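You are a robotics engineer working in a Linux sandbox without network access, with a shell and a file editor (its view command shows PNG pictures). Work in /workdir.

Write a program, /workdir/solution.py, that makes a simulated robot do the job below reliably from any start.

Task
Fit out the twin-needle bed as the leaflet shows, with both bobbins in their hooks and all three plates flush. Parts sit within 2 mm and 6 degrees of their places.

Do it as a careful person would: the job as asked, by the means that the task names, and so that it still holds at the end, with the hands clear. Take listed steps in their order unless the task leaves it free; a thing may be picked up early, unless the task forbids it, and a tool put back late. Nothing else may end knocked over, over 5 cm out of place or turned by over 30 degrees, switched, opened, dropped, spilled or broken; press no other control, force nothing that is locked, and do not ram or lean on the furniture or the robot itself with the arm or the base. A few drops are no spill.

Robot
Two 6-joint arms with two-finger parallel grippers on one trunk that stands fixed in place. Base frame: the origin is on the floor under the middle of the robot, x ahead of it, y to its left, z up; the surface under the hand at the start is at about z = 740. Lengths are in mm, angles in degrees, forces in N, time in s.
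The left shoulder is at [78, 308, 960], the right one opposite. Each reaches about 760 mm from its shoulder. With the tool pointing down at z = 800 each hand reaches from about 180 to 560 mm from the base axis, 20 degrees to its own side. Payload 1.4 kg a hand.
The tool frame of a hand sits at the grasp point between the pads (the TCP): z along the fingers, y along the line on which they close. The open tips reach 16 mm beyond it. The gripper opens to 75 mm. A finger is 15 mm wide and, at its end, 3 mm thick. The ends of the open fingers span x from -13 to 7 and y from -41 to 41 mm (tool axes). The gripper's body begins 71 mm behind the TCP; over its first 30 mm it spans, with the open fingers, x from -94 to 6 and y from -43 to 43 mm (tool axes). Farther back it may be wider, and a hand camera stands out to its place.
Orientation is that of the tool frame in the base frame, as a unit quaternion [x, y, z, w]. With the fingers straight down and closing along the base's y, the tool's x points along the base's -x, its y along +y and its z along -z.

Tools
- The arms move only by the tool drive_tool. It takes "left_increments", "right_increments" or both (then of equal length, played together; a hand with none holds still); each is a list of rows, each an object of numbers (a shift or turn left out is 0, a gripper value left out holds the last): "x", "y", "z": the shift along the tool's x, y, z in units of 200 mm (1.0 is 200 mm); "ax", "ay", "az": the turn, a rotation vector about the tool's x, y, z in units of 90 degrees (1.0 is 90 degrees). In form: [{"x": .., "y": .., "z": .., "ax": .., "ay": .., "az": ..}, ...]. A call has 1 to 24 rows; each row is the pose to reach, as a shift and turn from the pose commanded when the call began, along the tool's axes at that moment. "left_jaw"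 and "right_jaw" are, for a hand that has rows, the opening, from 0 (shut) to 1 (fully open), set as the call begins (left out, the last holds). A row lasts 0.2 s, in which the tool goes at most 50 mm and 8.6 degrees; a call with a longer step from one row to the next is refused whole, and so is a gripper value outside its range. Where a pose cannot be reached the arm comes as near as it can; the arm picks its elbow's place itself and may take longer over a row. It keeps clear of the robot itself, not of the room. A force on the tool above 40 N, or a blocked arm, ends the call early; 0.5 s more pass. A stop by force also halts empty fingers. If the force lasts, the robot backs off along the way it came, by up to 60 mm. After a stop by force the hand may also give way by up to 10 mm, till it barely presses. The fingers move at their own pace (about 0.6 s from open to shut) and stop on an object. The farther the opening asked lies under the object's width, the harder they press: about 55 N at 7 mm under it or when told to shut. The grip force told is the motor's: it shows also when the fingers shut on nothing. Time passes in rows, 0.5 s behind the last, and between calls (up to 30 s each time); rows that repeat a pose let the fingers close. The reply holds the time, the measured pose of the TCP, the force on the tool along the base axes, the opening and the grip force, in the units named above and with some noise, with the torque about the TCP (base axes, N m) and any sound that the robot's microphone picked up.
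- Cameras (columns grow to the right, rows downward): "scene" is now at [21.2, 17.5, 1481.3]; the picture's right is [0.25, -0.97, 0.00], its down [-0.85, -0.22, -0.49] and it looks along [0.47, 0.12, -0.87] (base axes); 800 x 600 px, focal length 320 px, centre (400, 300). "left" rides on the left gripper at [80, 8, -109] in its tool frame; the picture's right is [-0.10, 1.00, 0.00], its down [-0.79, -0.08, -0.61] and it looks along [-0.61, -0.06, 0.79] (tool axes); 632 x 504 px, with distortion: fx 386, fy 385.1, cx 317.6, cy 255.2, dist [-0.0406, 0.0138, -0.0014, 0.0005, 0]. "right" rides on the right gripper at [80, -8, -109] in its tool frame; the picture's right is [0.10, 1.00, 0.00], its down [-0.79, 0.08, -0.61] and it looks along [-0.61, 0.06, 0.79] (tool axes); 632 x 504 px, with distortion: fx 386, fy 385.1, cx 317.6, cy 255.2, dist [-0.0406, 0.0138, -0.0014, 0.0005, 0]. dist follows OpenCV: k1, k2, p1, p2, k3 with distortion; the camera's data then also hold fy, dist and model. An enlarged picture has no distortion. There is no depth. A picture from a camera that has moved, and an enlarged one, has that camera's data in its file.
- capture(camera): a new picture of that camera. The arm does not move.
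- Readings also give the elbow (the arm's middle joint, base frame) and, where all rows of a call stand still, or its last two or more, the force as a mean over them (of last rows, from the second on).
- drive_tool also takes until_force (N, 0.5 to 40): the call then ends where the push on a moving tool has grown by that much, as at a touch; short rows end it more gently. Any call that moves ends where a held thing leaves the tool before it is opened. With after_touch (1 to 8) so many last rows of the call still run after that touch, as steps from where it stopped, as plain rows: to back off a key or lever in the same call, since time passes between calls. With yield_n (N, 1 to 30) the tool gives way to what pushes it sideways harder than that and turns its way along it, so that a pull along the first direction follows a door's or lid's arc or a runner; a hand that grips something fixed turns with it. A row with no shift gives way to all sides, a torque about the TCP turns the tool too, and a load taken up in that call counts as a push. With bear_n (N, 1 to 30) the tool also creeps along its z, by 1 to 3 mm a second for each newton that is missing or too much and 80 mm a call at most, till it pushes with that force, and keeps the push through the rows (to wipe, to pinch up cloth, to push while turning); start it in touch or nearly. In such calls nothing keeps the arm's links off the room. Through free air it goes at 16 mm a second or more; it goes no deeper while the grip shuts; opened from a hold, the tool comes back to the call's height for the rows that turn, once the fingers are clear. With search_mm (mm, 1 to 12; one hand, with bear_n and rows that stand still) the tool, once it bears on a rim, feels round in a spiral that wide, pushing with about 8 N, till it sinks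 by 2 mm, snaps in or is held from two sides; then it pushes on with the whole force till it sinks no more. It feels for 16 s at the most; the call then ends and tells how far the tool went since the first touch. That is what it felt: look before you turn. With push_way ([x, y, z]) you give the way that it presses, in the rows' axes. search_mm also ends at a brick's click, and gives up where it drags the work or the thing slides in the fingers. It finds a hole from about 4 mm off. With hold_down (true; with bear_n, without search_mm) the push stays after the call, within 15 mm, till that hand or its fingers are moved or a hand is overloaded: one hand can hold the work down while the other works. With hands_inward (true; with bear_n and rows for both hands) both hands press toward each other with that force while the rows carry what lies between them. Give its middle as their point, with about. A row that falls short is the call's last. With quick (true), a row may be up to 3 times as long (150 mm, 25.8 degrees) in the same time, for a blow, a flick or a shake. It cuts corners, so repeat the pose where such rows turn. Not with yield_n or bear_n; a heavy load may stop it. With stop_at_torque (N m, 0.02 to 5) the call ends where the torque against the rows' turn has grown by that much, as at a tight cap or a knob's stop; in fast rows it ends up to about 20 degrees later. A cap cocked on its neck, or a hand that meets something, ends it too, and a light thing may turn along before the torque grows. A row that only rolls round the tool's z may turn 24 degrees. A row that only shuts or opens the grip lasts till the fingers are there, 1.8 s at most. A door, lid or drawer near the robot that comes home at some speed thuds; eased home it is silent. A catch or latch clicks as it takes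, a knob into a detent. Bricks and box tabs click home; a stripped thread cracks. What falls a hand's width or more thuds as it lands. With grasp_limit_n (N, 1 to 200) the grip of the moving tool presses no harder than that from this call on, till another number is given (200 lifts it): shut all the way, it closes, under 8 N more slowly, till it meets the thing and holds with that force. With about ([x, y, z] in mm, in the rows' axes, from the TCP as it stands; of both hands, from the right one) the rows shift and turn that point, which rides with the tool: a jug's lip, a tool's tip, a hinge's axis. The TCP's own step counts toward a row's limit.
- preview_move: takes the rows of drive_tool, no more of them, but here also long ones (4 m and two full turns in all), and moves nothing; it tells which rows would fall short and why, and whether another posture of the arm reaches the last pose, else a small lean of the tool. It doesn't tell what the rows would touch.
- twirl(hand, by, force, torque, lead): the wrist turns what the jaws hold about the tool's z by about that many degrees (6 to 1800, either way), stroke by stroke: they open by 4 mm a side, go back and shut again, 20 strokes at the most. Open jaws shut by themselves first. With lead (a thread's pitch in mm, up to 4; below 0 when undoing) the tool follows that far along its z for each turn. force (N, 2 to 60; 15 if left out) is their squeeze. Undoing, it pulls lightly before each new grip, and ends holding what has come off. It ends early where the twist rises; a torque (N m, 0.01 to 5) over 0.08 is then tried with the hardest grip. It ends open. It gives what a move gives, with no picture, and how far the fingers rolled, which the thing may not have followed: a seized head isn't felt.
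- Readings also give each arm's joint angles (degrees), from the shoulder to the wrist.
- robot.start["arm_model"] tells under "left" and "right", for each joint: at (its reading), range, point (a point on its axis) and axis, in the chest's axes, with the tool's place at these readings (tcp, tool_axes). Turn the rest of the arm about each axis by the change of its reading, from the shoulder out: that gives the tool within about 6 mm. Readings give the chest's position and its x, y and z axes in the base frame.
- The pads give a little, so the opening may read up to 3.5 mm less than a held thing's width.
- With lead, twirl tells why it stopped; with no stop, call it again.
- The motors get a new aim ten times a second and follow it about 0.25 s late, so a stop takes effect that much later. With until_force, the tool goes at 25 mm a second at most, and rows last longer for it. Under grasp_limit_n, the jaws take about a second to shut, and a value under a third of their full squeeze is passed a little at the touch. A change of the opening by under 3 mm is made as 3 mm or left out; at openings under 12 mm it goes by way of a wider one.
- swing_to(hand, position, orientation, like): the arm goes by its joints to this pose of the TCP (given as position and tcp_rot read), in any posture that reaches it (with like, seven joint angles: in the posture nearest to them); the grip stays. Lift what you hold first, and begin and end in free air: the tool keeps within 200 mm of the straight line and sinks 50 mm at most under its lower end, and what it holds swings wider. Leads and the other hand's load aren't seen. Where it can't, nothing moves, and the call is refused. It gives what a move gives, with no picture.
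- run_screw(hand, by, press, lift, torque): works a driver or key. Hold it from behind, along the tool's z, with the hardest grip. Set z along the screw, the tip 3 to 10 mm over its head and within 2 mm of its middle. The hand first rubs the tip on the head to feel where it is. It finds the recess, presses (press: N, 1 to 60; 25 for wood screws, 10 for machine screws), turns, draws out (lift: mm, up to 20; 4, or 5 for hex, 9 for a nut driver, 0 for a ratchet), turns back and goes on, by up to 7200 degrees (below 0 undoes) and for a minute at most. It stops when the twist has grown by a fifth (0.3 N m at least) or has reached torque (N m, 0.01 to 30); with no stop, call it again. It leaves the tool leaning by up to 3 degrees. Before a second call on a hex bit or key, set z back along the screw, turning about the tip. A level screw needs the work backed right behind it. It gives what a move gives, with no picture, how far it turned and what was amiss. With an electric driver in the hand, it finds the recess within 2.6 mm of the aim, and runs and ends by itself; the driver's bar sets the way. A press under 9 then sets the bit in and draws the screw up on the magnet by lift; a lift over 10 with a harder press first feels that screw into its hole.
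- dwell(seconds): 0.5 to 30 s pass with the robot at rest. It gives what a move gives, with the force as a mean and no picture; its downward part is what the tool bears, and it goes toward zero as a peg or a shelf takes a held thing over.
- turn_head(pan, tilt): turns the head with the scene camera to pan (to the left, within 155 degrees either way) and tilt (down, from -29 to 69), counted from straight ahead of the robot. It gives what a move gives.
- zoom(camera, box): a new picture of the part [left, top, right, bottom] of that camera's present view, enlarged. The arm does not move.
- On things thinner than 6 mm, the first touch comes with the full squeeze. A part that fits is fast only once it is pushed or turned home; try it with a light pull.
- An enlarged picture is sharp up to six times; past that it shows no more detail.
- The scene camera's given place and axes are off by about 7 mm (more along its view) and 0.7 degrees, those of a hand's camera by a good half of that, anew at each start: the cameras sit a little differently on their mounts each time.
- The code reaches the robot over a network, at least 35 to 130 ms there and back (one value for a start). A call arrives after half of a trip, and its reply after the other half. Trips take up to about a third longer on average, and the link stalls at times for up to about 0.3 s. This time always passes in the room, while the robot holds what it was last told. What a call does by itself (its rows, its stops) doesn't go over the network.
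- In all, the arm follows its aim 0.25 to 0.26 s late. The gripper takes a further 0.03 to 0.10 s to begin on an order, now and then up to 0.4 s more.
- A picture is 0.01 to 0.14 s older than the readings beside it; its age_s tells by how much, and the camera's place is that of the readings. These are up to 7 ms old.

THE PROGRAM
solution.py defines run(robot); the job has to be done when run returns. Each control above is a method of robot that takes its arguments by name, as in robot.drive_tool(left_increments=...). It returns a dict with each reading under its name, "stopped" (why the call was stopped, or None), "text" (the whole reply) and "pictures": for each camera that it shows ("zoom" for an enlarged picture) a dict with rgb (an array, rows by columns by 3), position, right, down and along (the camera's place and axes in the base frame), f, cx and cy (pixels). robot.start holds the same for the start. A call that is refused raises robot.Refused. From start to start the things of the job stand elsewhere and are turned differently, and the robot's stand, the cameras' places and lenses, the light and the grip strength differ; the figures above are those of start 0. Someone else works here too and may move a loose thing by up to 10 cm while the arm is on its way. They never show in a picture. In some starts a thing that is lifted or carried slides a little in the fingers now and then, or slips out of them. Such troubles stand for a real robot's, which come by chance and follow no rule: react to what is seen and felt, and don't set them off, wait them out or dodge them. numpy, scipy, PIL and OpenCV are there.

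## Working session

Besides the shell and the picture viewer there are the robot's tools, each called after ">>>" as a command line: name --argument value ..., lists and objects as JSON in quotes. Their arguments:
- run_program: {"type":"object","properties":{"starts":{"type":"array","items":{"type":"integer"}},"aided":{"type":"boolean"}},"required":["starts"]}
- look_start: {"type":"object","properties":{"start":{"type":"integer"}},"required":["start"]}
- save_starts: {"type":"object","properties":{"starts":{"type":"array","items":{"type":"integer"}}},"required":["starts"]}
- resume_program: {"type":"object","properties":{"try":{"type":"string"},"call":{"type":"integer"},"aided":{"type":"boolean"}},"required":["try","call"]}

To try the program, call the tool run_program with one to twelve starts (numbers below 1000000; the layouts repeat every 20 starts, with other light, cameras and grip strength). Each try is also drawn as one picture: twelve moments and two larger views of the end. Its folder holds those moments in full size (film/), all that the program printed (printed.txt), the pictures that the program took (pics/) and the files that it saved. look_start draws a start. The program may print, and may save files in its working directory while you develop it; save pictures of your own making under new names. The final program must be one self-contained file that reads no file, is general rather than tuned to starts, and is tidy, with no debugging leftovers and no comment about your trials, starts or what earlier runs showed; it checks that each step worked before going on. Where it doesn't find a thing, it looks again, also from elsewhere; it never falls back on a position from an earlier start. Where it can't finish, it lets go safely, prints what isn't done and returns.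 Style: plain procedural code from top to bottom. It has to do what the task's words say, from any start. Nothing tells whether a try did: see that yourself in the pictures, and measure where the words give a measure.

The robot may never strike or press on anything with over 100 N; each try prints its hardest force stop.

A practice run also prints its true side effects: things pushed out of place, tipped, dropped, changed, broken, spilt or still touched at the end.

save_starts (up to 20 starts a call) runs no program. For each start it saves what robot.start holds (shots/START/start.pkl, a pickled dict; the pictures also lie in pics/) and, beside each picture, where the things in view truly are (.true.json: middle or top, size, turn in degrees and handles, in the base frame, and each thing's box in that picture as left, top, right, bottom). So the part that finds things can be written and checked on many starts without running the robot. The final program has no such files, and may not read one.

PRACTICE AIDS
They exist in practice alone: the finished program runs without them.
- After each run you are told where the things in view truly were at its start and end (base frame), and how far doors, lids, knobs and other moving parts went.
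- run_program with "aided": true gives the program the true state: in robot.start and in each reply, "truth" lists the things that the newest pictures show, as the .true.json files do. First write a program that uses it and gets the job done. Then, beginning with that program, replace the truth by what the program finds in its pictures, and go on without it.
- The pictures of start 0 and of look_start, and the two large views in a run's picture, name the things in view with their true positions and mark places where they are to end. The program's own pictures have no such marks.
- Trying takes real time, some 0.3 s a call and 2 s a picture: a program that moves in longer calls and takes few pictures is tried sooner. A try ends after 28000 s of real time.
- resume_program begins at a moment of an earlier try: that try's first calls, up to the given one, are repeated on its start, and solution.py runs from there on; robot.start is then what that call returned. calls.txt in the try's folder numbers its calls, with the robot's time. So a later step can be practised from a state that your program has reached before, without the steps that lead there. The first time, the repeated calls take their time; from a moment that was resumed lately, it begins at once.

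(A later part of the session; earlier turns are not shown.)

```bash
cd /workdir && cat src/c_vision.py src/d_arm.py
```

```text
# ---------------------------------------------------------------- vision
# A view is a pinhole picture with its camera's pose.  A blocker is (solids, pose, margin):
# something that may stand between the camera and the shape that is looked for.

def view_of(picture):
    axes = np.column_stack([picture['right'], picture['down'], picture['along']])
    return {'image': cv2.GaussianBlur(np.asarray(picture['rgb'], np.float32), (0, 0), 0.6),
            'f': picture['f'], 'centre': np.array([picture['cx'], picture['cy']]) - 0.5,
            'pose': pose(Rotation.from_matrix(axes).as_matrix(), picture['position'])}


def project(view, points):
    local = (points - view['pose'][:3, 3]) @ view['pose'][:3, :3]
    return local[..., :2] / local[..., 2:].clip(1) * view['f'] + view['centre']


def scale_at(view, frame):
    """Pixels per mm at this place."""
    return view['f'] / max(60.0, (frame[:3, 3] - view['pose'][:3, 3]) @ view['pose'][:3, 2])


def sample(view, pixels):
    pixels = pixels.astype(np.float32)
    return cv2.remap(view['image'], pixels[..., 0], pixels[..., 1], cv2.INTER_LINEAR, borderMode=cv2.BORDER_REPLICATE)


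def visible_edges(view, model, frame, blockers):
    """The edge samples in sight: points, pixels, picture normals toward face one, looks."""
    eye = view['pose'][:3, 3]
    local_eye = apply(inverse(frame), eye)
    local, seen = outline(model['edges'], local_eye)
    points = apply(frame, local)
    pixels = project(view, points)
    seen &= ((pixels > 4) & (pixels < np.array(view['image'].shape[1::-1]) - 5)).all(1)
    seen[seen] = ~screened(local[seen], local_eye, model['solids'], -0.15)
    for solids, place, margin in blockers:
        back = inverse(place)
        seen[seen] = ~screened(apply(back, points[seen]), apply(back, eye), solids, margin)
    edges, points, pixels = model['edges'][seen], points[seen], pixels[seen]
    along = np.cross(edges[:, 3:6], edges[:, 6:9]) @ frame[:3, :3].T
    normals = unit(project(view, points + 0.1 * along) - pixels)[:, ::-1] * [1, -1]
    return points, pixels, normals, edges[:, 10]


def edge_hits(view, pixels, normals, looks, reach):
    """Every edge in the picture across each sample: its offset in pixels and strength (0 to 1)."""
    steps = np.arange(-reach - 1, reach + 2)
    lines = pixels[:, None] + normals[:, None] * steps[:, None]
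    strips = [sample(view, lines + side * normals[:, None, ::-1] * [1, -1]) for side in (-2, -1, 0, 1, 2)]
    profile = np.mean(strips, 0)
    slope = gaussian_filter1d(profile, 0.7, axis=1, order=1)
    signed = length(slope) * np.sign(slope.sum(2))
    trough = 2 * (np.roll(profile, 2, 1) + np.roll(profile, -2, 1) - 2 * profile).mean(2) - 2 * length(slope)
    looks = looks[:, None]
    response = np.where(looks == SEAM, trough, np.where(looks == ANY, abs(signed), looks * signed))
    before, peak, after = response[:, :-2], response[:, 1:-1], response[:, 2:]
    square = (peak - 0.4 * length(strips[-1] - strips[0])[:, 1:-1]).clip(0)
    strength = ((square - GRAIN) / (square + GRAIN)).clip(0) * (peak > before) * (peak >= after)
    return steps[1:-1] + (0.5 * (before - after) / (before - 2 * peak + after - 1e-9)).clip(-1, 1), strength


def fit(view, model, frame, expected, spread, blockers=(), reach=2.0):
    """Draws the pose onto the picture's edges; gives the share of them that is borne out, and the pose.

    The spread tells how far the pose may differ from the expected one, along and about its own axes.
    """
    stiffness = np.diag(1 / np.square(np.asarray(spread, float)))
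    widest = max(3.0, reach * scale_at(view, frame))
    support = 0.0
    for span in (widest, max(2.0, widest / 3)):
        points, pixels, normals, looks = visible_edges(view, model, frame, blockers)
        if len(points) < 20:
            return 0.0, frame
        offsets, strength = edge_hits(view, pixels, normals, looks, int(span) + 1)
        axes = frame[:3, :3].T
        motions = [*axes, *(np.radians(np.cross(axis, points - frame[:3, 3])) for axis in axes)]
        slopes = np.column_stack([((project(view, points + 0.01 * m) - pixels) * normals).sum(1) * 100 for m in motions])
        gap = inverse(frame) @ expected
        prior, step = np.concatenate([gap[:3, 3], turn_of(gap)]), np.zeros(6)
        for width in np.geomspace(span * 0.7, 0.8, 8):
            weights = strength * np.exp(-0.5 * ((offsets - (slopes @ step)[:, None]) / width) ** 2)
            best = np.arange(len(points)), weights.argmax(1)
            weighted = slopes.T * weights[best]
            step = np.linalg.solve(weighted @ slopes + stiffness, weighted @ offsets[best] + stiffness @ prior)
            support = weights[best].mean() - (step - prior) @ stiffness @ (step - prior) / (2 * len(points))
        frame = frame @ pose(turn(step[3:]), step[:3])
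    return support, frame


def edge_maps(view, cell):
    """Coarse maps of edge strength: 16 by the direction of the lighter side, then 16 regardless of it."""
    smooth = cv2.GaussianBlur(view['image'], (0, 0), 0.8)
    du, dv = cv2.Sobel(smooth, -1, 1, 0) / 8, cv2.Sobel(smooth, -1, 0, 1) / 8
    power = du ** 2 + dv ** 2
    channel = power.argmax(2)[..., None]
    angle = np.arctan2(np.take_along_axis(dv, channel, 2), np.take_along_axis(du, channel, 2))[..., 0]
    size = np.sqrt(power.sum(2))
    peaked = (size / (cv2.dilate(size, np.ones((5, 5))) + 1e-6)) ** 2
    strength = (120 * peaked * ((size - GRAIN) / (size + GRAIN)).clip(0)).astype(np.uint8)
    bins = np.floor(angle * 8 / np.pi).astype(int) % 16
    maps = np.array([cv2.dilate(strength * (bins == k), np.ones((cell + 1, cell + 1)))[::cell, ::cell] for k in range(16)])
    maps = np.maximum(maps, np.roll(maps, 1, 0))
    maps += np.array([cv2.dilate(layer, np.ones((3, 3))) for layer in maps])
    return np.concatenate([maps, np.maximum(maps, np.roll(maps, 8, 0))])


def slide(view, model, guesses, distance, blockers=()):
    """Slides each guessed pose across the picture to where its edges match best; the best come first."""
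    scale = scale_at(view, guesses[0])
    cell = max(2, round(0.8 * scale))
    radius = int(distance * scale / cell) + 1
    maps = np.pad(edge_maps(view, cell), ((0, 0), (radius, radius + 1), (radius, radius + 1)))
    windows = np.lib.stride_tricks.sliding_window_view(maps, (2 * radius + 1, 2 * radius + 1), (1, 2))
    matches = []
    for guess in guesses:
        _, pixels, normals, looks = visible_edges(view, model, guess, blockers)
        direction = np.round(np.arctan2(normals[:, 1], normals[:, 0]) * 8 / np.pi).astype(int)
        layers = (direction + 8 * (looks == DARKER)) % 16 + 16 * (abs(looks) != 1)
        columns, rows = np.round(pixels / cell).astype(int).T
        votes = windows[layers, rows, columns].sum(0, np.int32) / (len(layers) + 10)
        for _ in range(2):
            row, column = np.unravel_index(votes.argmax(), votes.shape)
            move = view['pose'][:3, :2] @ [column - radius, row - radius] * cell / scale_at(view, guess)
            matches.append((votes.max(), shifted(guess, move)))
            votes[max(0, row - 3):row + 4, max(0, column - 3):column + 4] = 0
    return [frame for _, frame in sorted(matches, key=lambda match: -match[0])]


def locate(view, model, expected, spread, blockers=(), count=60):
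    """Searches for the shape within about twice the spread around the expected pose."""
    steps = np.random.default_rng(0).normal(size=(count, 6)) * spread * 0.8
    guesses = [expected] + [expected @ pose(turn(step[3:]), step[:3]) for step in steps]
    starts = [expected] + slide(view, model, guesses, 3 * max(spread[:3]), blockers)[:3 + count // 20]
    return max((fit(view, model, start, expected, spread, blockers) for start in starts), key=lambda found: found[0])


def from_above(views):
    """Joins views taken from one point into a single one that looks straight down on the table."""
    eye = views[0]['pose'][:3, 3]
    scale = 1.6
    rows, columns = np.mgrid[:int(600 * scale), :int(1150 * scale)].astype(np.float32)
    points = np.dstack([780 - rows / scale, 650 - columns / scale, 0 * rows + TABLE])
    image, total = np.zeros(points.shape, np.float32), 1e-6
    for view in views:
        pixels = project(view, points)
        weight = np.minimum(pixels, view['image'].shape[1::-1] - pixels).min(2, keepdims=True).clip(0) ** 2
        image, total = image + weight * sample(view, pixels), total + weight
    return {'image': (image / total).astype(np.float32), 'f': scale * (eye[2] - TABLE),
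            'centre': scale * np.array([650 - eye[1], 780 - eye[0]]), 'pose': pose(np.column_stack([-Y, -X, -Z]), eye)}


# ---------------------------------------------------------------- arms
# Friction holds each joint until its command lies a degree or two beyond it, so moves are worked
# out joint by joint with that much added, and at rest the command is put back on the joint.

SIDES = {'left': 1, 'right': -1}
UPPER_ARM, FOREARM, WRIST, HAND = 264.0, 252.2, 74.0, np.array([44, 0, 166.3])
LOWEST, HIGHEST = np.array([-100, -60, 8, -60, -87, -117]), np.array([100, 100, 150, 101, 87, 117])
FRICTION = np.array([0.52, 2.15, 1.05, 1.35, 1.08, 0.82])
RESTING = np.array([0, -0.27, -0.25, -0.05, 0, 0])
PULSE_GAIN = np.array([0.65, 1.1, 1.0, 0.9, 0.7, 0.72])
PULSE_SCATTER = np.array([0.15, 0.1, 0.18, 0.13, 0.08, 0.1])
STIFFNESS = np.radians([80, 80, 80, 10, 10, 10])


def attitude(heading, lean):
    """The tool pointing down and leaning toward the heading, with its camera underneath."""
    return turn(heading * Z) @ turn(-lean * Y) @ np.diag([-1, 1, -1])


def shoulder(hand):
    return np.array([60, 300 * SIDES[hand], 960.0])


def joints_for(hand, frame):
    along = frame[:3, 2]
    wrist = apply(frame, -HAND) - shoulder(hand)
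    out = unit(wrist * [1, 1, 0])
    across = np.cross(Z, out)
    link = unit(along - across * (along @ across))
    far, high = (wrist - WRIST * link) @ out - 20, (wrist - WRIST * link)[2]
    elbow = np.arccos(np.clip((far ** 2 + high ** 2 - UPPER_ARM ** 2 - FOREARM ** 2) / (2 * UPPER_ARM * FOREARM), -1, 1))
    lift = np.arctan2(far, high) - np.arctan2(FOREARM * np.sin(elbow), UPPER_ARM + FOREARM * np.cos(elbow))
    pitch = (np.arctan2(link @ out, link[2]) % (2 * np.pi)) - lift - elbow
    zero = np.cross(across, link)
    roll = np.arctan2(np.cross(zero, frame[:3, 0]) @ along, zero @ frame[:3, 0])
    return np.degrees([np.arctan2(out[1], out[0]), lift, elbow, pitch, np.arcsin(along @ across), roll])


def tool_at(hand, joints):
    frame = level(shoulder(hand))
    for angle, axis, link in zip(joints, (Z, Y, Y, Y, -X, Z), (20 * X, UPPER_ARM * Z, FOREARM * Z, WRIST * Z, 0 * Z, HAND)):
        rotation = turn(angle * axis)
        frame = frame @ pose(rotation, rotation @ link)
    return frame


def difference(goal, frame):
    return np.concatenate([goal[:3, 3] - frame[:3, 3], turn_of(goal[:3, :3] @ frame[:3, :3].T)])


def between(start, goal, shift, swing):
    """Poses from start to goal, at most this far and this much turned from one another."""
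    gap = difference(goal, start)
    count = int(max(length(gap[:3]) / shift, length(gap[3:]) / swing)) + 1
    return [pose(turn(gap[3:] * k / count) @ start[:3, :3], start[:3, 3] + gap[:3] * k / count) for k in range(1, count + 1)]


def new_arm(robot, hand):
    arm = {'robot': robot, 'hand': hand, 'friction': np.array([FRICTION, FRICTION]), 'parked': False,
           'error': pose(turn(-4 * Y), 0), 'lens': view_of(robot.start['pictures'][hand])}
    note(arm, robot.start)
    arm['mount'] = inverse(arm['read']) @ arm['lens']['pose']
    return arm


def note(arm, reply):
    hand, side = arm['hand'], SIDES[arm['hand']]
    angles = np.delete(reply[hand + '_joint angles'], 2)
    arm['joints'] = angles * [-side, 1, 1, 1, side, -side] + [0, 0, -13.76, 13.76, -90 * side, 0]
    arm['read'] = pose(Rotation.from_quat(reply[hand + '_tcp_rot']).as_matrix(), reply[hand + '_position'])
    arm['width'] = reply[hand + '_width']


def error_at(arm, frame):
    """The turn and shift from the tool's read pose to its true one; the turn swings with the arm."""
    out = frame[:3, 3] - shoulder(arm['hand'])
    swing = turn(np.degrees(np.arctan2(out[1], out[0])) * Z)
    return swing @ arm['error'][:3, :3] @ swing.T, arm['error'][:3, 3], swing


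def tool(arm):
    rotation, shift, _ = error_at(arm, arm['read'])
    return pose(rotation @ arm['read'][:3, :3], arm['read'][:3, 3] + shift)


def as_read(arm, frame):
    rotation, shift, _ = error_at(arm, frame)
    return pose(rotation.T @ frame[:3, :3], frame[:3, 3] - shift)


def anchor(arm, seen, known):
    """Corrects the arm's readings so that a thing seen by its camera comes to lie where it is known to be."""
    true, swing = known @ inverse(seen) @ tool(arm), error_at(arm, arm['read'])[2]
    gap = difference(true, arm['read'])
    arm['error'] = pose(turn(swing.T @ gap[3:]), gap[:3])


def swing_to(arm, frame):
    orientation = Rotation.from_matrix(frame[:3, :3]).as_quat()
    note(arm, arm['robot'].swing_to(hand=arm['hand'], position=frame[:3, 3].tolist(), orientation=orientation.tolist()))
    arm['aim'] = frame


def play(arm, commands, opening=None, **options):
    """Commands these joint angles row by row; tells whether all rows ran."""
    hand, aims = arm['hand'], [arm['aim']]
    for joints in commands:
        aims += between(aims[-1], tool_at(hand, np.clip(joints + RESTING, LOWEST, HIGHEST)), 49, 8.4)
    if opening is not None:
        options[hand + '_jaw'] = float(min(1, opening / 75))
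    for first in range(1, len(aims), 24):
        steps = [inverse(arm['aim']) @ aim for aim in aims[first:first + 24]]
        rows = [dict(zip(('x', 'y', 'z', 'ax', 'ay', 'az'), np.append(step[:3, 3] / 200, turn_of(step) / 90).tolist()))
                for step in steps]
        reply = arm['robot'].drive_tool(**{hand + '_increments': rows}, **options)
        note(arm, reply)
        arm['aim'] = aims[first + len(rows) - 1]
        if reply['stopped']:
            swing_to(arm, arm['read'])
            return False
    return True


def travel(arm, goals, pace=25, opening=None):
    """Moves the tool in straight lines through the goals, by so many mm a row."""
    path = [arm['read']]
    for goal in goals:
        path += between(path[-1], as_read(arm, goal), pace, pace / 4)
    joints = np.array([joints_for(arm['hand'], frame) for frame in path])
    steps = np.diff(joints, axis=0)
    commands = joints[1:] + 0.9 * FRICTION * np.clip(steps / (0.002 * pace), -1, 1)
    arm['parked'] = False
    return play(arm, [*commands, commands[-1], commands[-1], commands[-1], joints[-1]], opening)


def set_jaws(arm, opening, **options):
    return play(arm, [arm['joints']] * 7, opening, **options)


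def levers(arm, held):
    """How a frame that rides with the tool shifts and turns for one degree of each joint."""
    frames = [tool_at(arm['hand'], arm['joints'] + step) @ held for step in (np.zeros(6), *np.eye(6))]
    return np.column_stack([difference(frame, frames[0]) for frame in frames[1:]])


def pulse(arm, step):
    """Moves some joints by a little, and learns their friction from how far they went."""
    before, way = arm['joints'], ((step > 0).astype(int), np.arange(6))
    push = before + np.sign(step) * arm['friction'][way] + step / PULSE_GAIN
    if not play(arm, [before, push, push, before + step]):
        return False
    short = np.sign(step) * (before + step - arm['joints'])
    arm['friction'][way] += 0.5 * np.clip(short, -0.4, 0.4) / (1 + 2 * step ** 2)
    arm['friction'] = np.clip(arm['friction'], 0.6 * FRICTION, 1.5 * FRICTION)
    return True


def weighting(arm, held, tolerance):
    """Turns a miss into tolerances; a miss in height is counted along the shoulder's arc."""
    arc, shear = levers(arm, held)[:3, 1], np.eye(6)
    shear[:2, 2] = -arc[:2] / arc[2]
    return shear / np.array(tolerance, float)[:, None]


def miss(arm, held, goal, tolerance):
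    return abs(weighting(arm, held, tolerance) @ difference(goal, tool(arm) @ held)).max()


def settle(arm, held, goal, tolerance):
    """Brings a frame that rides with the tool to the goal, stirring as few joints as will do."""
    for _ in range(8):
        weights = weighting(arm, held, tolerance)
        gap, slopes = weights @ difference(goal, tool(arm) @ held), weights @ levers(arm, held)
        if abs(gap).max() < 0.8:
            break
        choices = []
        for code in range(1, 64):
            used = slopes * (code >> np.arange(6) & 1)
            power = (used ** 2).sum(0)
            step = np.linalg.solve(used.T @ used + np.diag(0.002 * power + 1e-6), used.T @ gap)
            scatter = power @ (0.5 * PULSE_SCATTER ** 2 + 0.002 * step ** 2)
            choices.append((((gap - used @ step) ** 2).sum() + scatter, code, step))
        step = min(choices)[2]
        if not pulse(arm, step / max(1, abs(step).max() / 2.5)):
            return False
    return True


def sink(arm, held, depth):
    """Lowers the tool by the shoulder alone, so that friction keeps the other joints in line."""
    rate = -levers(arm, held)[2, 1]
    pushes = np.linspace(0, depth / rate, int(abs(depth) / 1.5) + 2) + np.sign(depth) * arm['friction'][int(depth > 0), 1]
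    return play(arm, [arm['joints'] + push * np.eye(6)[1] for push in (*pushes, pushes[-1], depth / rate)])


def wiggle(arm, held, force):
    """Bears on the held part with this force (N) and rocks the joints free of their friction."""
    push = np.degrees(levers(arm, held)[:3].T) @ force / 1000 / STIFFNESS
    rocking = np.sign(np.sin(np.outer(np.arange(18) + 0.5, np.pi / np.array([3, 9, 3, 2, 3, 2.5]))))
    rocking[:, 1] = 1
    commands = [arm['joints'] + push * min(1, (k + 1) / 4) + FRICTION * way for k, way in enumerate(rocking)]
    return play(arm, commands) and play(arm, [arm['joints']])


def park(arm):
    if not arm['parked']:
        side, here = SIDES[arm['hand']], tool(arm)
        travel(arm, [shifted(here, max(0, 880 - here[2, 3]) * Z), pose(attitude(20 * side, 14), [310, 430 * side, 960])], 32)
        arm['parked'] = True
```

```bash
cd /workdir && cat src/e_task.py
```

```text
# ---------------------------------------------------------------- looking

def zoom_on(robot, camera, lens, point, span):
    """An enlarged view about so many mm wide around the point; the lens is the camera's whole view."""
    size = np.array(lens['image'].shape[1::-1])
    half = size / 2 * min(1, span * scale_at(lens, level(point)) / size[0])
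    middle = np.clip(project(lens, np.array(point, float)), half, size - half)
    corners = np.round(np.append(middle - half, middle + half)).astype(int).tolist()
    return view_of(robot.zoom(camera=camera, box=corners)['pictures']['zoom'])


def look(arm, point, span):
    camera = tool(arm) @ arm['mount']
    return dict(zoom_on(arm['robot'], arm['hand'], dict(arm['lens'], pose=camera), point, span), pose=camera)


def fingers(arm):
    return finger_shape(arm['width'])['solids'], tool(arm), 1.0


def calibrate(arm):
    """Finds from the fingers in its picture where the hand's camera truly sits."""
    view = look(arm, tool(arm)[:3, 3], 170)
    support, seen = locate(view, finger_shape(arm['width']), tool(arm), [4, 4, 4, 0.4, 0.4, 0.4])
    if support > 0.55:
        arm['mount'] = inverse(seen) @ view['pose']
    return support > 0.55


def survey(job):
    """Takes a view of the whole table with the head camera, levelled by the bed."""
    robot = job['robot']
    for arm in job['arms']:
        park(arm)
    lens = view_of(robot.capture(camera='scene')['pictures']['scene'])
    view = from_above([zoom_on(robot, 'scene', lens, [x, y, TABLE], 480) for x in (340, 600) for y in (-270, 70, 410)])
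    guesses = [level([x, y, BED_TOP], yaw) for x in (450, 620) for y in (-70, 100, 270) for yaw in np.arange(-9, 10, 1.5)]
    support, bed = max((fit(view, BED, guess, guess, [20, 20, 20, 2, 2, 3], reach=4)
                        for guess in slide(view, BED, guesses, 90)[:5]), key=lambda found: found[0])
    if support < 0.4:
        return False
    sight = bed[:3, 3] - view['pose'][:3, 3]
    job.setdefault('bed', level(bed[:3, 3] + sight * (BED_TOP - bed[2, 3]) / sight[2], yaw_of(bed)))
    job['view'] = dict(view, pose=job['bed'] @ inverse(bed) @ view['pose'])
    return True


def colour_fits(view, part, frame):
    spots = np.outer(np.linspace(-6, 6, 5), X)
    if part is BOBBIN:
        toward = unit(apply(inverse(frame), view['pose'][:3, 3]) * [1, 1, 0])
        spots = 12 * toward + 5 * Z + np.outer(np.linspace(-4, 4, 5), np.cross(Z, toward))
    elif part is PLATE:
        spots = np.array([[x, y, 4] for x in (-29, 29) for y in (-10, 0, 10)])
    else:
        spots += (16 if part is COVER else 9) * Z
    red, green, blue = np.median(sample(view, project(view, apply(frame, spots))[None])[0], 0)
    if part is BOBBIN:
        return red > 2.2 * blue
    if part is PLATE:
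        return red > 1.25 * blue or green > 235
    if part is GUIDE:
        return blue > 1.45 * red
    return green < 170 and 0.8 * red < blue < 1.45 * red


def find_loose(job, part):
    """The poses of all parts of this kind that lie about the station and are not yet fitted."""
    view, bed = job['view'], job['bed']
    spots = [apply(bed, [x, y, TABLE + 12 - BED_TOP]) for x in (-280, -130, 20) for y in range(-400, 360, 150)]
    spots += [apply(bed, [-20, y, -4]) for y in (-60, 60)]
    starts = []
    for guess in slide(view, part, [level(spot, yaw) for spot in spots for yaw in range(0, part['period'], 6)], 80)[:400]:
        if len(starts) < 12 and sum(length(guess[:3, 3] - other[:3, 3]) < 15 for other in starts) < 3:
            starts += [guess] if colour_fits(view, part, guess) else []
    taken = [project(view, apply(bed, seat[:3, 3])) for kind, seat in job['fitted'] if kind is part]
    places = []
    for support, frame in sorted((fit(view, part, start, start, [20, 20, 6, 2, 2, 10]) for start in starts),
                                 key=lambda found: -found[0]):
        pixel = project(view, frame[:3, 3])
        if support > (0.52 if part is COVER else 0.45) and all(length(pixel - other) > 30 for other in taken):
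            places.append(level(frame[:3, 3], yaw_of(frame)))
            taken.append(pixel)
    return places


def see_bed(job, arm, view, blockers, search=False):
    """Fits the bed in a hand's view and corrects the arm by it; gives the corrected view."""
    bed = job['bed']
    blockers = blockers + [fingers(arm)] + [(part['solids'], bed @ seat, 0) for part, seat in job['fitted']]
    support, seen = (0, bed) if search else fit(view, BED, bed, bed, [3, 3, 3, 1, 1, 1], blockers)
    if support < 0.55:
        support, seen = locate(view, BED, bed, [7, 7, 7, 2, 2, 2] if search else [3, 3, 3, 0.7, 0.7, 0.7], blockers, 200)
        support, seen = locate(view, BED, seen, [3, 3, 2, 0.7, 0.7, 0.7], blockers)
    if support < 0.4:
        return None
    anchor(arm, seen, bed)
    return dict(view, pose=tool(arm) @ arm['mount'])


def see_held(arm, part, held, spread):
    """The held part's pose in the tool from a close view, or None if it is not seen there."""
    expected = tool(arm) @ held
    view = look(arm, apply(expected, 5 * Z), part['span'])
    support, seen = locate(view, part, expected, spread, [fingers(arm)])
    return inverse(tool(arm)) @ seen if support > 0.3 else None


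# ---------------------------------------------------------------- planning

def grasp_in(grip, lean):
    """The part's pose in the tool that holds it by this grip, leaning so far."""
    heading, _, height = grip
    tips = attitude(0, lean) @ [7, 0, 16]
    return inverse(level(0, heading) @ pose(attitude(0, lean), [0.2 * lean - 9, 0, height] - tips))


def strain(job, arm, frame):
    """How awkward this tool pose is for the arm; infinite where it cannot be had."""
    joints = joints_for(arm['hand'], as_read(arm, frame))
    raised = joints_for(arm['hand'], as_read(arm, shifted(frame, 40 * Z)))
    camera = apply(inverse(job['bed']) @ frame, arm['mount'][:3, 3])
    if abs(camera[0] + 5) < 115 and abs(camera[1]) < 165 and camera[2] < 26:
        return np.inf
    if (np.minimum(joints, raised) < LOWEST + 8).any() or (np.maximum(joints, raised) > HIGHEST - 8).any():
        return np.inf
    return max(0, 36 - joints[2]) ** 2 / 10 + 0.2 * abs(joints[4]) + 0.03 * abs(joints[5])


def plan_carry(job, part, source, target, arms, spare_grips=()):
    """The easiest way for one hand to bring the part from source to target."""
    best = {'cost': np.inf}
    turns = [level(0, yaw) for yaw in range(0, 360, part['period'])]
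    for arm in arms:
        for grip in (*part['grips'], *spare_grips):
            for lean in range(14, 43, 4):
                held = grasp_in(grip, lean)
                ends = [min(((strain(job, arm, end @ way @ inverse(held)), end @ way) for way in turns), key=lambda e: e[0])
                        for end in (source, target)]
                cost = ends[0][0] + ends[1][0] + lean + max(0, lean - 30) ** 2 / 4
                if cost < best['cost']:
                    best = {'cost': cost, 'arm': arm, 'width': grip[1], 'held': held,
                            'source': ends[0][1], 'target': ends[1][1]}
    return best


def free_spot(job):
    """A bare place on the table before the bed, where one hand can leave a part for the other."""
    view = job['view']
    spots = np.array([[x, y, TABLE] for x in range(310, 440, 10) for y in range(-120, 200, 10)])
    pixels = project(view, spots)
    smooth = cv2.GaussianBlur(view['image'], (0, 0), 2) + 1
    tint = smooth / smooth.sum(2, keepdims=True)
    columns, rows = pixels.astype(int).T
    bare = length(tint - np.median(tint[rows, columns], 0)) < 0.03
    room = cv2.distanceTransform(bare.astype(np.uint8), cv2.DIST_L2, 5)[rows, columns] / scale_at(view, level(spots[0]))
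    return spots[np.argmax(room.clip(0, 70) - 0.1 * length(spots[:, :2] - [370, 20]))]


def plan_relay(job, part, source, target):
    """The first of two carries, one by each hand, with the cost of both."""
    spot, best = free_spot(job), {'cost': np.inf}
    giver, taker = sorted(job['arms'], key=lambda arm: length(source[:3, 3] - shoulder(arm['hand'])))
    for yaw in range(0, part['period'], 30):
        first = plan_carry(job, part, source, level(spot, yaw), [giver], part.get('spare_grips', ()))
        cost = first['cost'] / 2 + plan_carry(job, part, level(spot, yaw), target, [giver, taker])['cost']
        if cost < best['cost']:
            best = dict(first, cost=cost)
    return best


# ---------------------------------------------------------------- handling

def move_over(arm, goal, opening=None):
    """Lifts the tool clear of everything, crosses to the goal and comes down to it."""
    here = tool(arm)
    height = max(BED_TOP + 50, goal[2, 3])
    return travel(arm, [shifted(here, max(0, height - here[2, 3]) * Z), shifted(goal, (height - goal[2, 3]) * Z), goal],
                  opening=opening)


def holding(arm, plan):
    return abs(arm['width'] - plan['width'] + 1) < 4


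def pick(job, part, plan):
    """Grasps and lifts the part; gives its pose in the tool, or None."""
    arm, held, place = plan['arm'], plan['held'], plan['source']
    for other in job['arms']:
        if other is not arm:
            park(other)
    move_over(arm, shifted(place @ inverse(held), 40 * Z), opening=75)
    support, seen = locate(look(arm, place[:3, 3], part['span'] + 70), part, place, [9, 9, 7, 2.5, 2.5, 3],
                           [fingers(arm)], 150)
    if support < 0.4:
        return None
    for height in (16, 0, 0, 0, 0):
        place = level(seen[:3, 3], yaw_of(seen))
        anchor(arm, seen, place)
        if height:
            travel(arm, [shifted(place @ inverse(held), height * Z)], 8, opening=plan['width'] + (part['release'] if place[2, 3] > TABLE + 35 else 22))
        elif miss(arm, held, place, [1.5, 1.5, 1, 2.5, 2.5, 2.5]) < 1:
            break
        else:
            if (tool(arm) @ held)[2, 3] > place[2, 3] + 8:
                travel(arm, [shifted(place @ inverse(held), 3 * Z)], 4)
            settle(arm, held, place, [1.2, 1.2, 0.9, 1.5, 1.5, 1.5])
        support, seen = locate(look(arm, apply(place, 5 * Z), part['span']), part, place, [2, 2, 2, 1.5, 1.5, 1.5],
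                               [fingers(arm)])
        if support < 0.35:
            return None
    set_jaws(arm, 0, grasp_limit_n=30)
    if not holding(arm, plan):
        return None
    held = see_held(arm, part, held, [1.5, 1.5, 1.5, 2, 2, 2])
    travel(arm, [shifted(tool(arm), 14 * Z)], 4)
    return held if holding(arm, plan) else None


def let_go(arm, opening):
    set_jaws(arm, opening)
    travel(arm, [shifted(tool(arm), 22 * Z)], 3)


def put_down(part, plan, held):
    """Leaves the held part on the table; gives where."""
    arm, target = plan['arm'], plan['target']
    move_over(arm, shifted(target @ inverse(held), 14 * Z))
    settle(arm, held, shifted(target, 10 * Z), [8, 8, 4, 2, 2, 5])
    if not holding(arm, plan):
        return None
    for _ in range(5):
        height = tool(arm)[2, 3]
        sink(arm, held, 9)
        if height - tool(arm)[2, 3] < 4:
            break
    place = tool(arm) @ held
    let_go(arm, plan['width'] + 20)
    return level([*place[:2, 3], TABLE], yaw_of(place))


def watch(job, arm, part, held, search=False):
    """Sees both the held part and the bed; gives the part's pose in the tool, or None."""
    held = see_held(arm, part, held, [1, 1, 1, 2, 2, 2])
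    if held is None:
        return None
    here = tool(arm) @ held
    view = see_bed(job, arm, look(arm, here[:3, 3], 300 if search else 170), [(part['solids'], here, 1.5)], search)
    return None if view is None else held


def insert(job, part, plan, held):
    """Brings the held part into its seat; tells whether it went in."""
    arm, seat = plan['arm'], plan['target']
    move_over(arm, shifted(seat @ inverse(held), (BED_TOP + 32 - seat[2, 3]) * Z))
    held = watch(job, arm, part, held, search=True) if holding(arm, plan) else None
    if held is None:
        return False
    corner, entry = np.zeros(3), shifted(seat, part['depth'] * Z)
    if part is PLATE or part is COVER:
        corner = job['bed'][:3, :3] @ [1, -SIDES[arm['hand']], 0]
        entry = pose(turn(np.cross(Z, corner * [1.0, 1.5, 0])) @ seat[:3, :3], entry[:3, 3] - 0.4 * corner + 0.8 * Z)
    travel(arm, [shifted(entry @ inverse(held), 8 * Z)], 5)
    tolerance = [0.45, 0.45, 1.3, *part['slack']]
    for _ in range(5):
        for _ in range(9):
            held = watch(job, arm, part, held) if holding(arm, plan) else None
            if held is None:
                return False
            arc = levers(arm, held)[:3, 1]
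            goal = shifted(entry, 2.8 * arc / arc[2])
            if miss(arm, held, goal, tolerance) < 1.2:
                break
            settle(arm, held, goal, tolerance)
        sink(arm, held, (tool(arm) @ held)[2, 3] - seat[2, 3] + 1)
        for force in (2, 3.5, 0):
            held = watch(job, arm, part, held) if holding(arm, plan) else None
            if held is None:
                return False
            gap = difference(seat, tool(arm) @ held)
            if -gap[2] < 0.5 * part['depth']:
                return True
            if force:
                wiggle(arm, held, force * (0.7 * unit(corner + gap[:3] * [1, 1, 0]) - Z))
        sink(arm, held, -5)
    return False


def inspect(job, arm, part, seat):
    """Where the part lies that was let go at this seat, or None if it is not seen near it."""
    if see_bed(job, arm, look(arm, seat[:3, 3], 200), [(part['solids'], seat, 0)]) is None:
        return None
    blockers = [fingers(arm), (BED['solids'], job['bed'], 0)]
    support, seen = locate(look(arm, apply(seat, 5 * Z), part['span']), part, seat, [2, 2, 2, 3, 3, 3], blockers)
    return seen if support > 0.35 else None


def is_seated(place, seat):
    gap = difference(place, seat)
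    return length(gap[:2]) < 3 and gap[2] < 1.2 and length(gap[3:5]) < 2.5


def install(job, part, seat):
    """Fetches a part of this kind and fits it, trying again where that fails."""
    target, places = job['bed'] @ seat, find_loose(job, part)
    for _ in range(4):
        if not places and survey(job):
            places = find_loose(job, part)
        if not places:
            continue
        plan = min((plan_carry(job, part, place, target, job['arms']) for place in places), key=lambda p: p['cost'])
        relay = {'cost': np.inf}
        if plan['cost'] > 75:
            relay = plan_relay(job, part, min(places, key=lambda place: place[0, 3]), target)
        direct = plan['cost'] <= relay['cost'] + 10
        plan, places = plan if direct else relay, []
        if plan['cost'] == np.inf:
            continue
        arm, held = plan['arm'], pick(job, part, plan)
        if held is None:
            let_go(arm, plan['width'] + 20)
            continue
        if direct:
            insert(job, part, plan, held)
            let_go(arm, plan['width'] + part['release'])
            place = inspect(job, arm, part, plan['target'])
            if place is not None and is_seated(place, plan['target']):
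                return True
        else:
            place = put_down(part, plan, held)
        places = [] if place is None else [place]
    return False


def run(robot):
    job = {'robot': robot, 'arms': [new_arm(robot, hand) for hand in SIDES], 'fitted': []}
    for arm in job['arms']:
        swing_to(arm, arm['read'])
        park(arm)
    robot.turn_head(pan=0, tilt=58)
    if all(calibrate(arm) for arm in job['arms']) and survey(job):
        for part, seat in STEPS:
            if not install(job, part, seat):
                break
            job['fitted'].append((part, seat))
    for arm in job['arms']:
        park(arm)
    missing = [part['name'] for part, _ in STEPS[len(job['fitted']):]]
    print('Not fitted: ' + ', '.join(missing) if missing else 'The bed is fitted out.')
```

```bash
cd /workdir && cat dev/tail.py dev/ed.py dev/show.py dev/lib.py dev/u.py; ls runs; ls runs/011_start18 runs/011_start4
```

```text
# ======== development trace
import pickle, sys, traceback, time
np.set_printoptions(precision=2, suppress=True, linewidth=200)
_T = {'pic': -1, 'depth': 0, 'fits': [], 'lines': [], 'calls': 0, 'time': 0, 'moves': [], 'anchors': []}
def _say(*a): _T['lines'].append('%4d %5.0f ' % (_T['calls'], _T['time']) + ' '.join(str(x) for x in a))
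def _wrap(name, before=None, after=None):
    f = globals()[name]
    def g(*a, **k):
        if before: before(*a, **k)
        r = f(*a, **k)
        if after: after(r, *a, **k)
        return r
    globals()[name] = g
def _name(m): return m.get('name', 'bed' if m is BED else 'fingers')
def _in(*a, **k): _T['depth'] += 1
def _rec(kind, r, view, model, expected, spread, blockers):
    _T['depth'] -= 1
    if _T['depth'] or 'pic' not in view: return
    _T['fits'].append(dict(pic=view['pic'], view={k: view[k] for k in ('f', 'centre', 'pose')}, model=_name(model), expected=expected, spread=spread, blockers=blockers, support=r[0], seen=r[1], by=sys._getframe(3).f_code.co_name))
    _say('      #%d' % (len(_T['fits']) - 1), kind, _name(model), 'pic', view['pic'], 'sup %.2f' % r[0], difference(r[1], expected))
_wrap('fit', _in, lambda r, view, model, frame, expected, spread, blockers=(), **k: _rec('fit', r, view, model, expected, spread, blockers))
_wrap('locate', _in, lambda r, view, model, expected, spread, blockers=(), *a, **k: _rec('loc', r, view, model, expected, spread, blockers))
_wrap('zoom_on', None, lambda r, *a: r.update(pic=_T['calls'] + 1))
def _anch(r, arm, *a):
    _T['anchors'].append((arm['hand'], arm['joints'], arm['read'], tool(arm), sys._getframe(2).f_code.co_name)); _say('      anchor', arm['error'][:3, 3], turn_of(arm['error']))
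_wrap('anchor', None, _anch)
_wrap('miss', None, lambda r, arm, held, goal, tol: _say('    miss %.1f' % r, weighting(arm, held, np.ones(6)) @ difference(goal, tool(arm) @ held)))
_wrap('pulse', lambda arm, step: _T.update(q=arm['joints'], fr=arm['friction'].copy()), lambda r, arm, step: (_T['moves'].append((arm['hand'], _T['q'], step, arm['joints'] - _T['q'], _T['fr'])), _say('        pulse', step, arm['joints'] - _T['q'])))
for _n in ('sink', 'wiggle'):
    _wrap(_n, lambda arm, *a: _T.update(t=tool(arm)), lambda r, arm, held, x, n=_n: _say('   ', n, np.round(x, 1), '->', difference(tool(arm), _T['t'])))
_wrap('travel', None, lambda r, arm, goals, *a, **k: _say('      travel', arm['hand'], goals[-1][:3, 3], 'off', difference(tool(arm), goals[-1]), 'w', arm['width']))
_wrap('set_jaws', None, lambda r, arm, o, **k: _say('    jaws', o, arm['width']))
_wrap('find_loose', None, lambda r, job, part, *a: _say(' found', part['name'], [(p[:3, 3].round().tolist(), round(yaw_of(p)), round(tilt_of(p))) for p in r]))
_wrap('survey', None, lambda r, job, *a: _say(' survey', r, job.get('bed', np.eye(4))[:3, 3]))
_wrap('pick', lambda job, part, plan: _say('  PICK', part['name'], plan['arm']['hand'], 'cost %.0f' % plan['cost'], 'lean %.0f' % (180 - tilt_of(plan['held'])), 'w', plan['width'], plan['source'][:3, 3], round(yaw_of(plan['source'])), plan['target'][:3, 3], round(yaw_of(plan['target']))),
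      lambda r, job, part, plan: _say('  picked', None if r is None else difference(inverse(plan['held']) @ r, np.eye(4))))
_wrap('insert', lambda job, part, plan, *a: _T.update(seat=plan['target']), lambda r, *a: _say('  inserted', r if np.ndim(r) == 0 else difference(r, _T['seat'])))
_wrap('watch', None, lambda r, job, arm, *a, **k: _say('    watch', None if r is None else difference(tool(arm) @ r, _T['seat'])))
_wrap('inspect', None, lambda r, job, arm, part, seat, *a: _say('  inspect', None if r is None else difference(r, seat)))
_wrap('install', lambda job, part, seat: _say('INSTALL', part['name']), lambda r, *a: _say('installed', r))
class _Spy:
    def __init__(s, robot): s.r = robot; s.start = robot.start; s.Refused = robot.Refused
    def __getattr__(s, n):
        def call(**k):
            r = getattr(s.r, n)(**k); _T['calls'] += 1; _T['time'] = r.get('time', _T['time'])
            if r.get('stopped'): _say('!! STOPPED', n, r['stopped'])
            for l in r['text'].split('\n'):
                if 'sound' in l or 'hear' in l: _say('!!', l)
            return r
        return call
_run = run
def run(robot):
    t = time.time()
    try: _run(_Spy(robot))
    except Exception: _say(traceback.format_exc()); print(traceback.format_exc()[-600:])
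    _say('wall %.0f cpu %.0f' % (time.time() - t, time.process_time()))
    open('trace.txt', 'w').write('\n'.join(_T['lines']) + '\n')
    pickle.dump({k: _T[k] for k in ('fits', 'moves', 'anchors')}, open('trace.pkl', 'wb'))
import glob
def rep(old,new,n=1):
    hits=[(f,open(f).read()) for f in glob.glob('/workdir/src/*.py')+['/workdir/dev/tail.py']];c=sum(s.count(old) for f,s in hits)
    assert c==n or (n==0 and c),(c,old)
    for f,s in hits:
        if old in s: open(f,'w').write(s.replace(old,new))
def func(name,new):
    import re
    for f in glob.glob('/workdir/src/*.py'):
        s=open(f).read();m=re.search(r'^def '+name+r'\(.*?(?=\n\n\n|\n?\Z)',s,re.S|re.M)
        if m: open(f,'w').write((s[:m.start()]+new.strip('\n')+s[m.end():]).replace('\n\n\n\n\n\n','\n\n\n'));return
    assert 0,name
from lib import *
import sys
F=trace(sys.argv[1])['fits'];ids=[int(a) for a in sys.argv[2:]]
sheet([draw(getview(F[i]),[(MODELS[F[i]['model']],F[i]['seen'],F[i]['blockers'])]) for i in ids],min(3,len(ids)),labels=ids,scale=.85 if len(ids)>3 else 1)
import glob,time
from u import sheet,survey,pickle
for f in sorted(glob.glob('/workdir/src/[a-y]_*.py')): exec(compile(open(f).read(),f,'exec'))
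def draw(view,items,z=1,im=None,gamma=.8):
    if im is None: im=cv2.resize((255*(view['image'].clip(0,255)/255.)**gamma).astype('u1'),None,fx=z,fy=z,interpolation=cv2.INTER_CUBIC)
    for k,(model,frame,*b) in enumerate(items):
        _,px,n,l=visible_edges(view,model,frame,b[0] if b else ())
        for q in (px+.5)*z-.5: cv2.circle(im,(int(q[0]*8),int(q[1]*8)),7,[(255,0,0),(0,255,0),(0,128,255),(255,0,255)][k%4],-1,cv2.LINE_AA,3)
    return im
def bundle(make,par,free,groups,frames,expected,spread,rounds=(6,4,3,2),stiff=.3):
    """groups: list of list of (view,arg,blockers)"""
    for span in rounds:
        n=len(free);N=n+6*len(frames);Js=[];O=[];S=[]
        for g,(G,F) in enumerate(zip(groups,frames)):
            for v,arg,bl in G:
                m=make(par,arg);pts,px,nr,lk=visible_edges(v,m,F,bl);eye=apply(inverse(F),v['pose'][:3,3])
                if len(pts)<5: continue
                allp=apply(F,outline(m['edges'],eye)[0]);idx=length(pts[:,None]-allp).argmin(1)
                J=np.zeros((len(pts),N))
                for j,k in enumerate(free):
                    q=dict(par);q[k]+=.01;J[:,j]=((project(v,apply(F,outline(make(q,arg)['edges'],eye)[0][idx]))-px)*nr).sum(1)*100
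                ax=F[:3,:3].T
                for j,mo in enumerate([*ax,*(np.radians(np.cross(a,pts-F[:3,3])) for a in ax)]): J[:,n+6*g+j]=((project(v,pts+.01*mo)-px)*nr).sum(1)*100
                o,s=edge_hits(v,px,nr,lk,span+1);Js.append(J);O.append(o);S.append(s)
        J=np.vstack(Js);O=np.vstack(O);S=np.vstack(S);K=np.diag([stiff]*n+list(1/np.square(spread))*len(frames));x=np.zeros(N)
        pr=np.concatenate([np.zeros(n)]+[np.r_[(inverse(F)@E)[:3,3],turn_of(inverse(F)@E)] for F,E in zip(frames,expected)])
        for w in np.geomspace(span*.7,max(.8,span/3),6):
            W=S*np.exp(-.5*((O-(J@x)[:,None])/w)**2);b=np.arange(len(W)),W.argmax(1);A=J.T*W[b];x=np.linalg.solve(A@J+K,A@O[b]+K@pr)
        for k,v in zip(free,x): par[k]+=v
        frames=[F@pose(turn(x[n+6*g+3:n+6*g+6]),x[n+6*g:n+6*g+3]) for g,F in enumerate(frames)]
    print('support',round(W[b].mean(),3),'med',round(np.median(abs(O[b]-J@x)),2),{k:round(float(par[k]),2) for k in free})
    return frames
MODELS={m.get('name','bed'):m for m in(BED,BOBBIN,DOG,PLATE,COVER,GUIDE)};MODELS['fingers']=finger_shape(75)
def rundir(s): return sorted(glob.glob(f'/workdir/runs/*{s}' if '_' in str(s) else f'/workdir/runs/*_start{s}'))[-1]
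def trace(s):
    d=rundir(s);T=pickle.load(open(d+'/trace.pkl','rb'))
    for k,f in enumerate(T['fits']): f['path']=d+'/pics/%03d_zoom.png'%f['pic'];f['id']=(d[14:],k)
    return T
def getview(f): return dict(f['view'],image=cv2.GaussianBlur(cv2.imread(f['path'])[:,:,::-1].astype('f4'),(0,0),.6))
import numpy as np, cv2, json, pickle
np.set_printoptions(precision=2,suppress=True,linewidth=180)
def load(path):
    d=json.load(open(path+'.json')); d={k:(np.array(v) if isinstance(v,list) else v) for k,v in d.items()}
    d['rgb']=cv2.imread(path+'.png')[:,:,::-1].copy(); return d
def ray(p,u,v):
    return p['along']+p['right']*(u-p['cx'])/p['f']+p['down']*(v-p['cy'])/p.get('fy',p['f'])
def onz(p,u,v,z):
    r=ray(p,u,v); return p['position']+r*(z-p['position'][2])/r[2]
def sheet(ims,n,out='../tmp/a.png',scale=1,labels=None):
    T=[]
    h=max(i.shape[0] for i in ims);w=max(i.shape[1] for i in ims)
    for k,i in enumerate(ims):
        t=np.zeros((h,w,3),'u1'); t[:i.shape[0],:i.shape[1]]=i[:,:,::-1]
        t=cv2.resize(t,None,fx=scale,fy=scale,interpolation=cv2.INTER_AREA if scale<1 else cv2.INTER_CUBIC)
        if labels is not None: cv2.putText(t,str(labels[k]),(4,18),0,0.6,(0,0,255),2)
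        T.append(t)
    while len(T)%n: T.append(T[0]*0)
    cv2.imwrite(out,np.vstack([np.hstack(T[i:i+n]) for i in range(0,len(T),n)]))
def survey(s): return pickle.load(open(f'/workdir/runs/00{7+s//10}_start{s}/log.pkl','rb'))
002_start0
003_start0
004_start0
005_start0
005_start1
006_start0
007_start0
007_start1
007_start2
007_start3
007_start4
007_start5
007_start6
007_start7
007_start8
007_start9
008_start10
008_start11
008_start12
008_start13
008_start14
008_start15
008_start16
008_start17
008_start18
008_start19
009_start2
009_start3
010_start18
011_start18
011_start4
runs/011_start18:
calls.txt
film
film.png
pics
printed.txt
solution.py
trace.pkl
trace.txt

runs/011_start4:
calls.txt
film
film.png
pics
printed.txt
solution.py
trace.pkl
trace.txt
```

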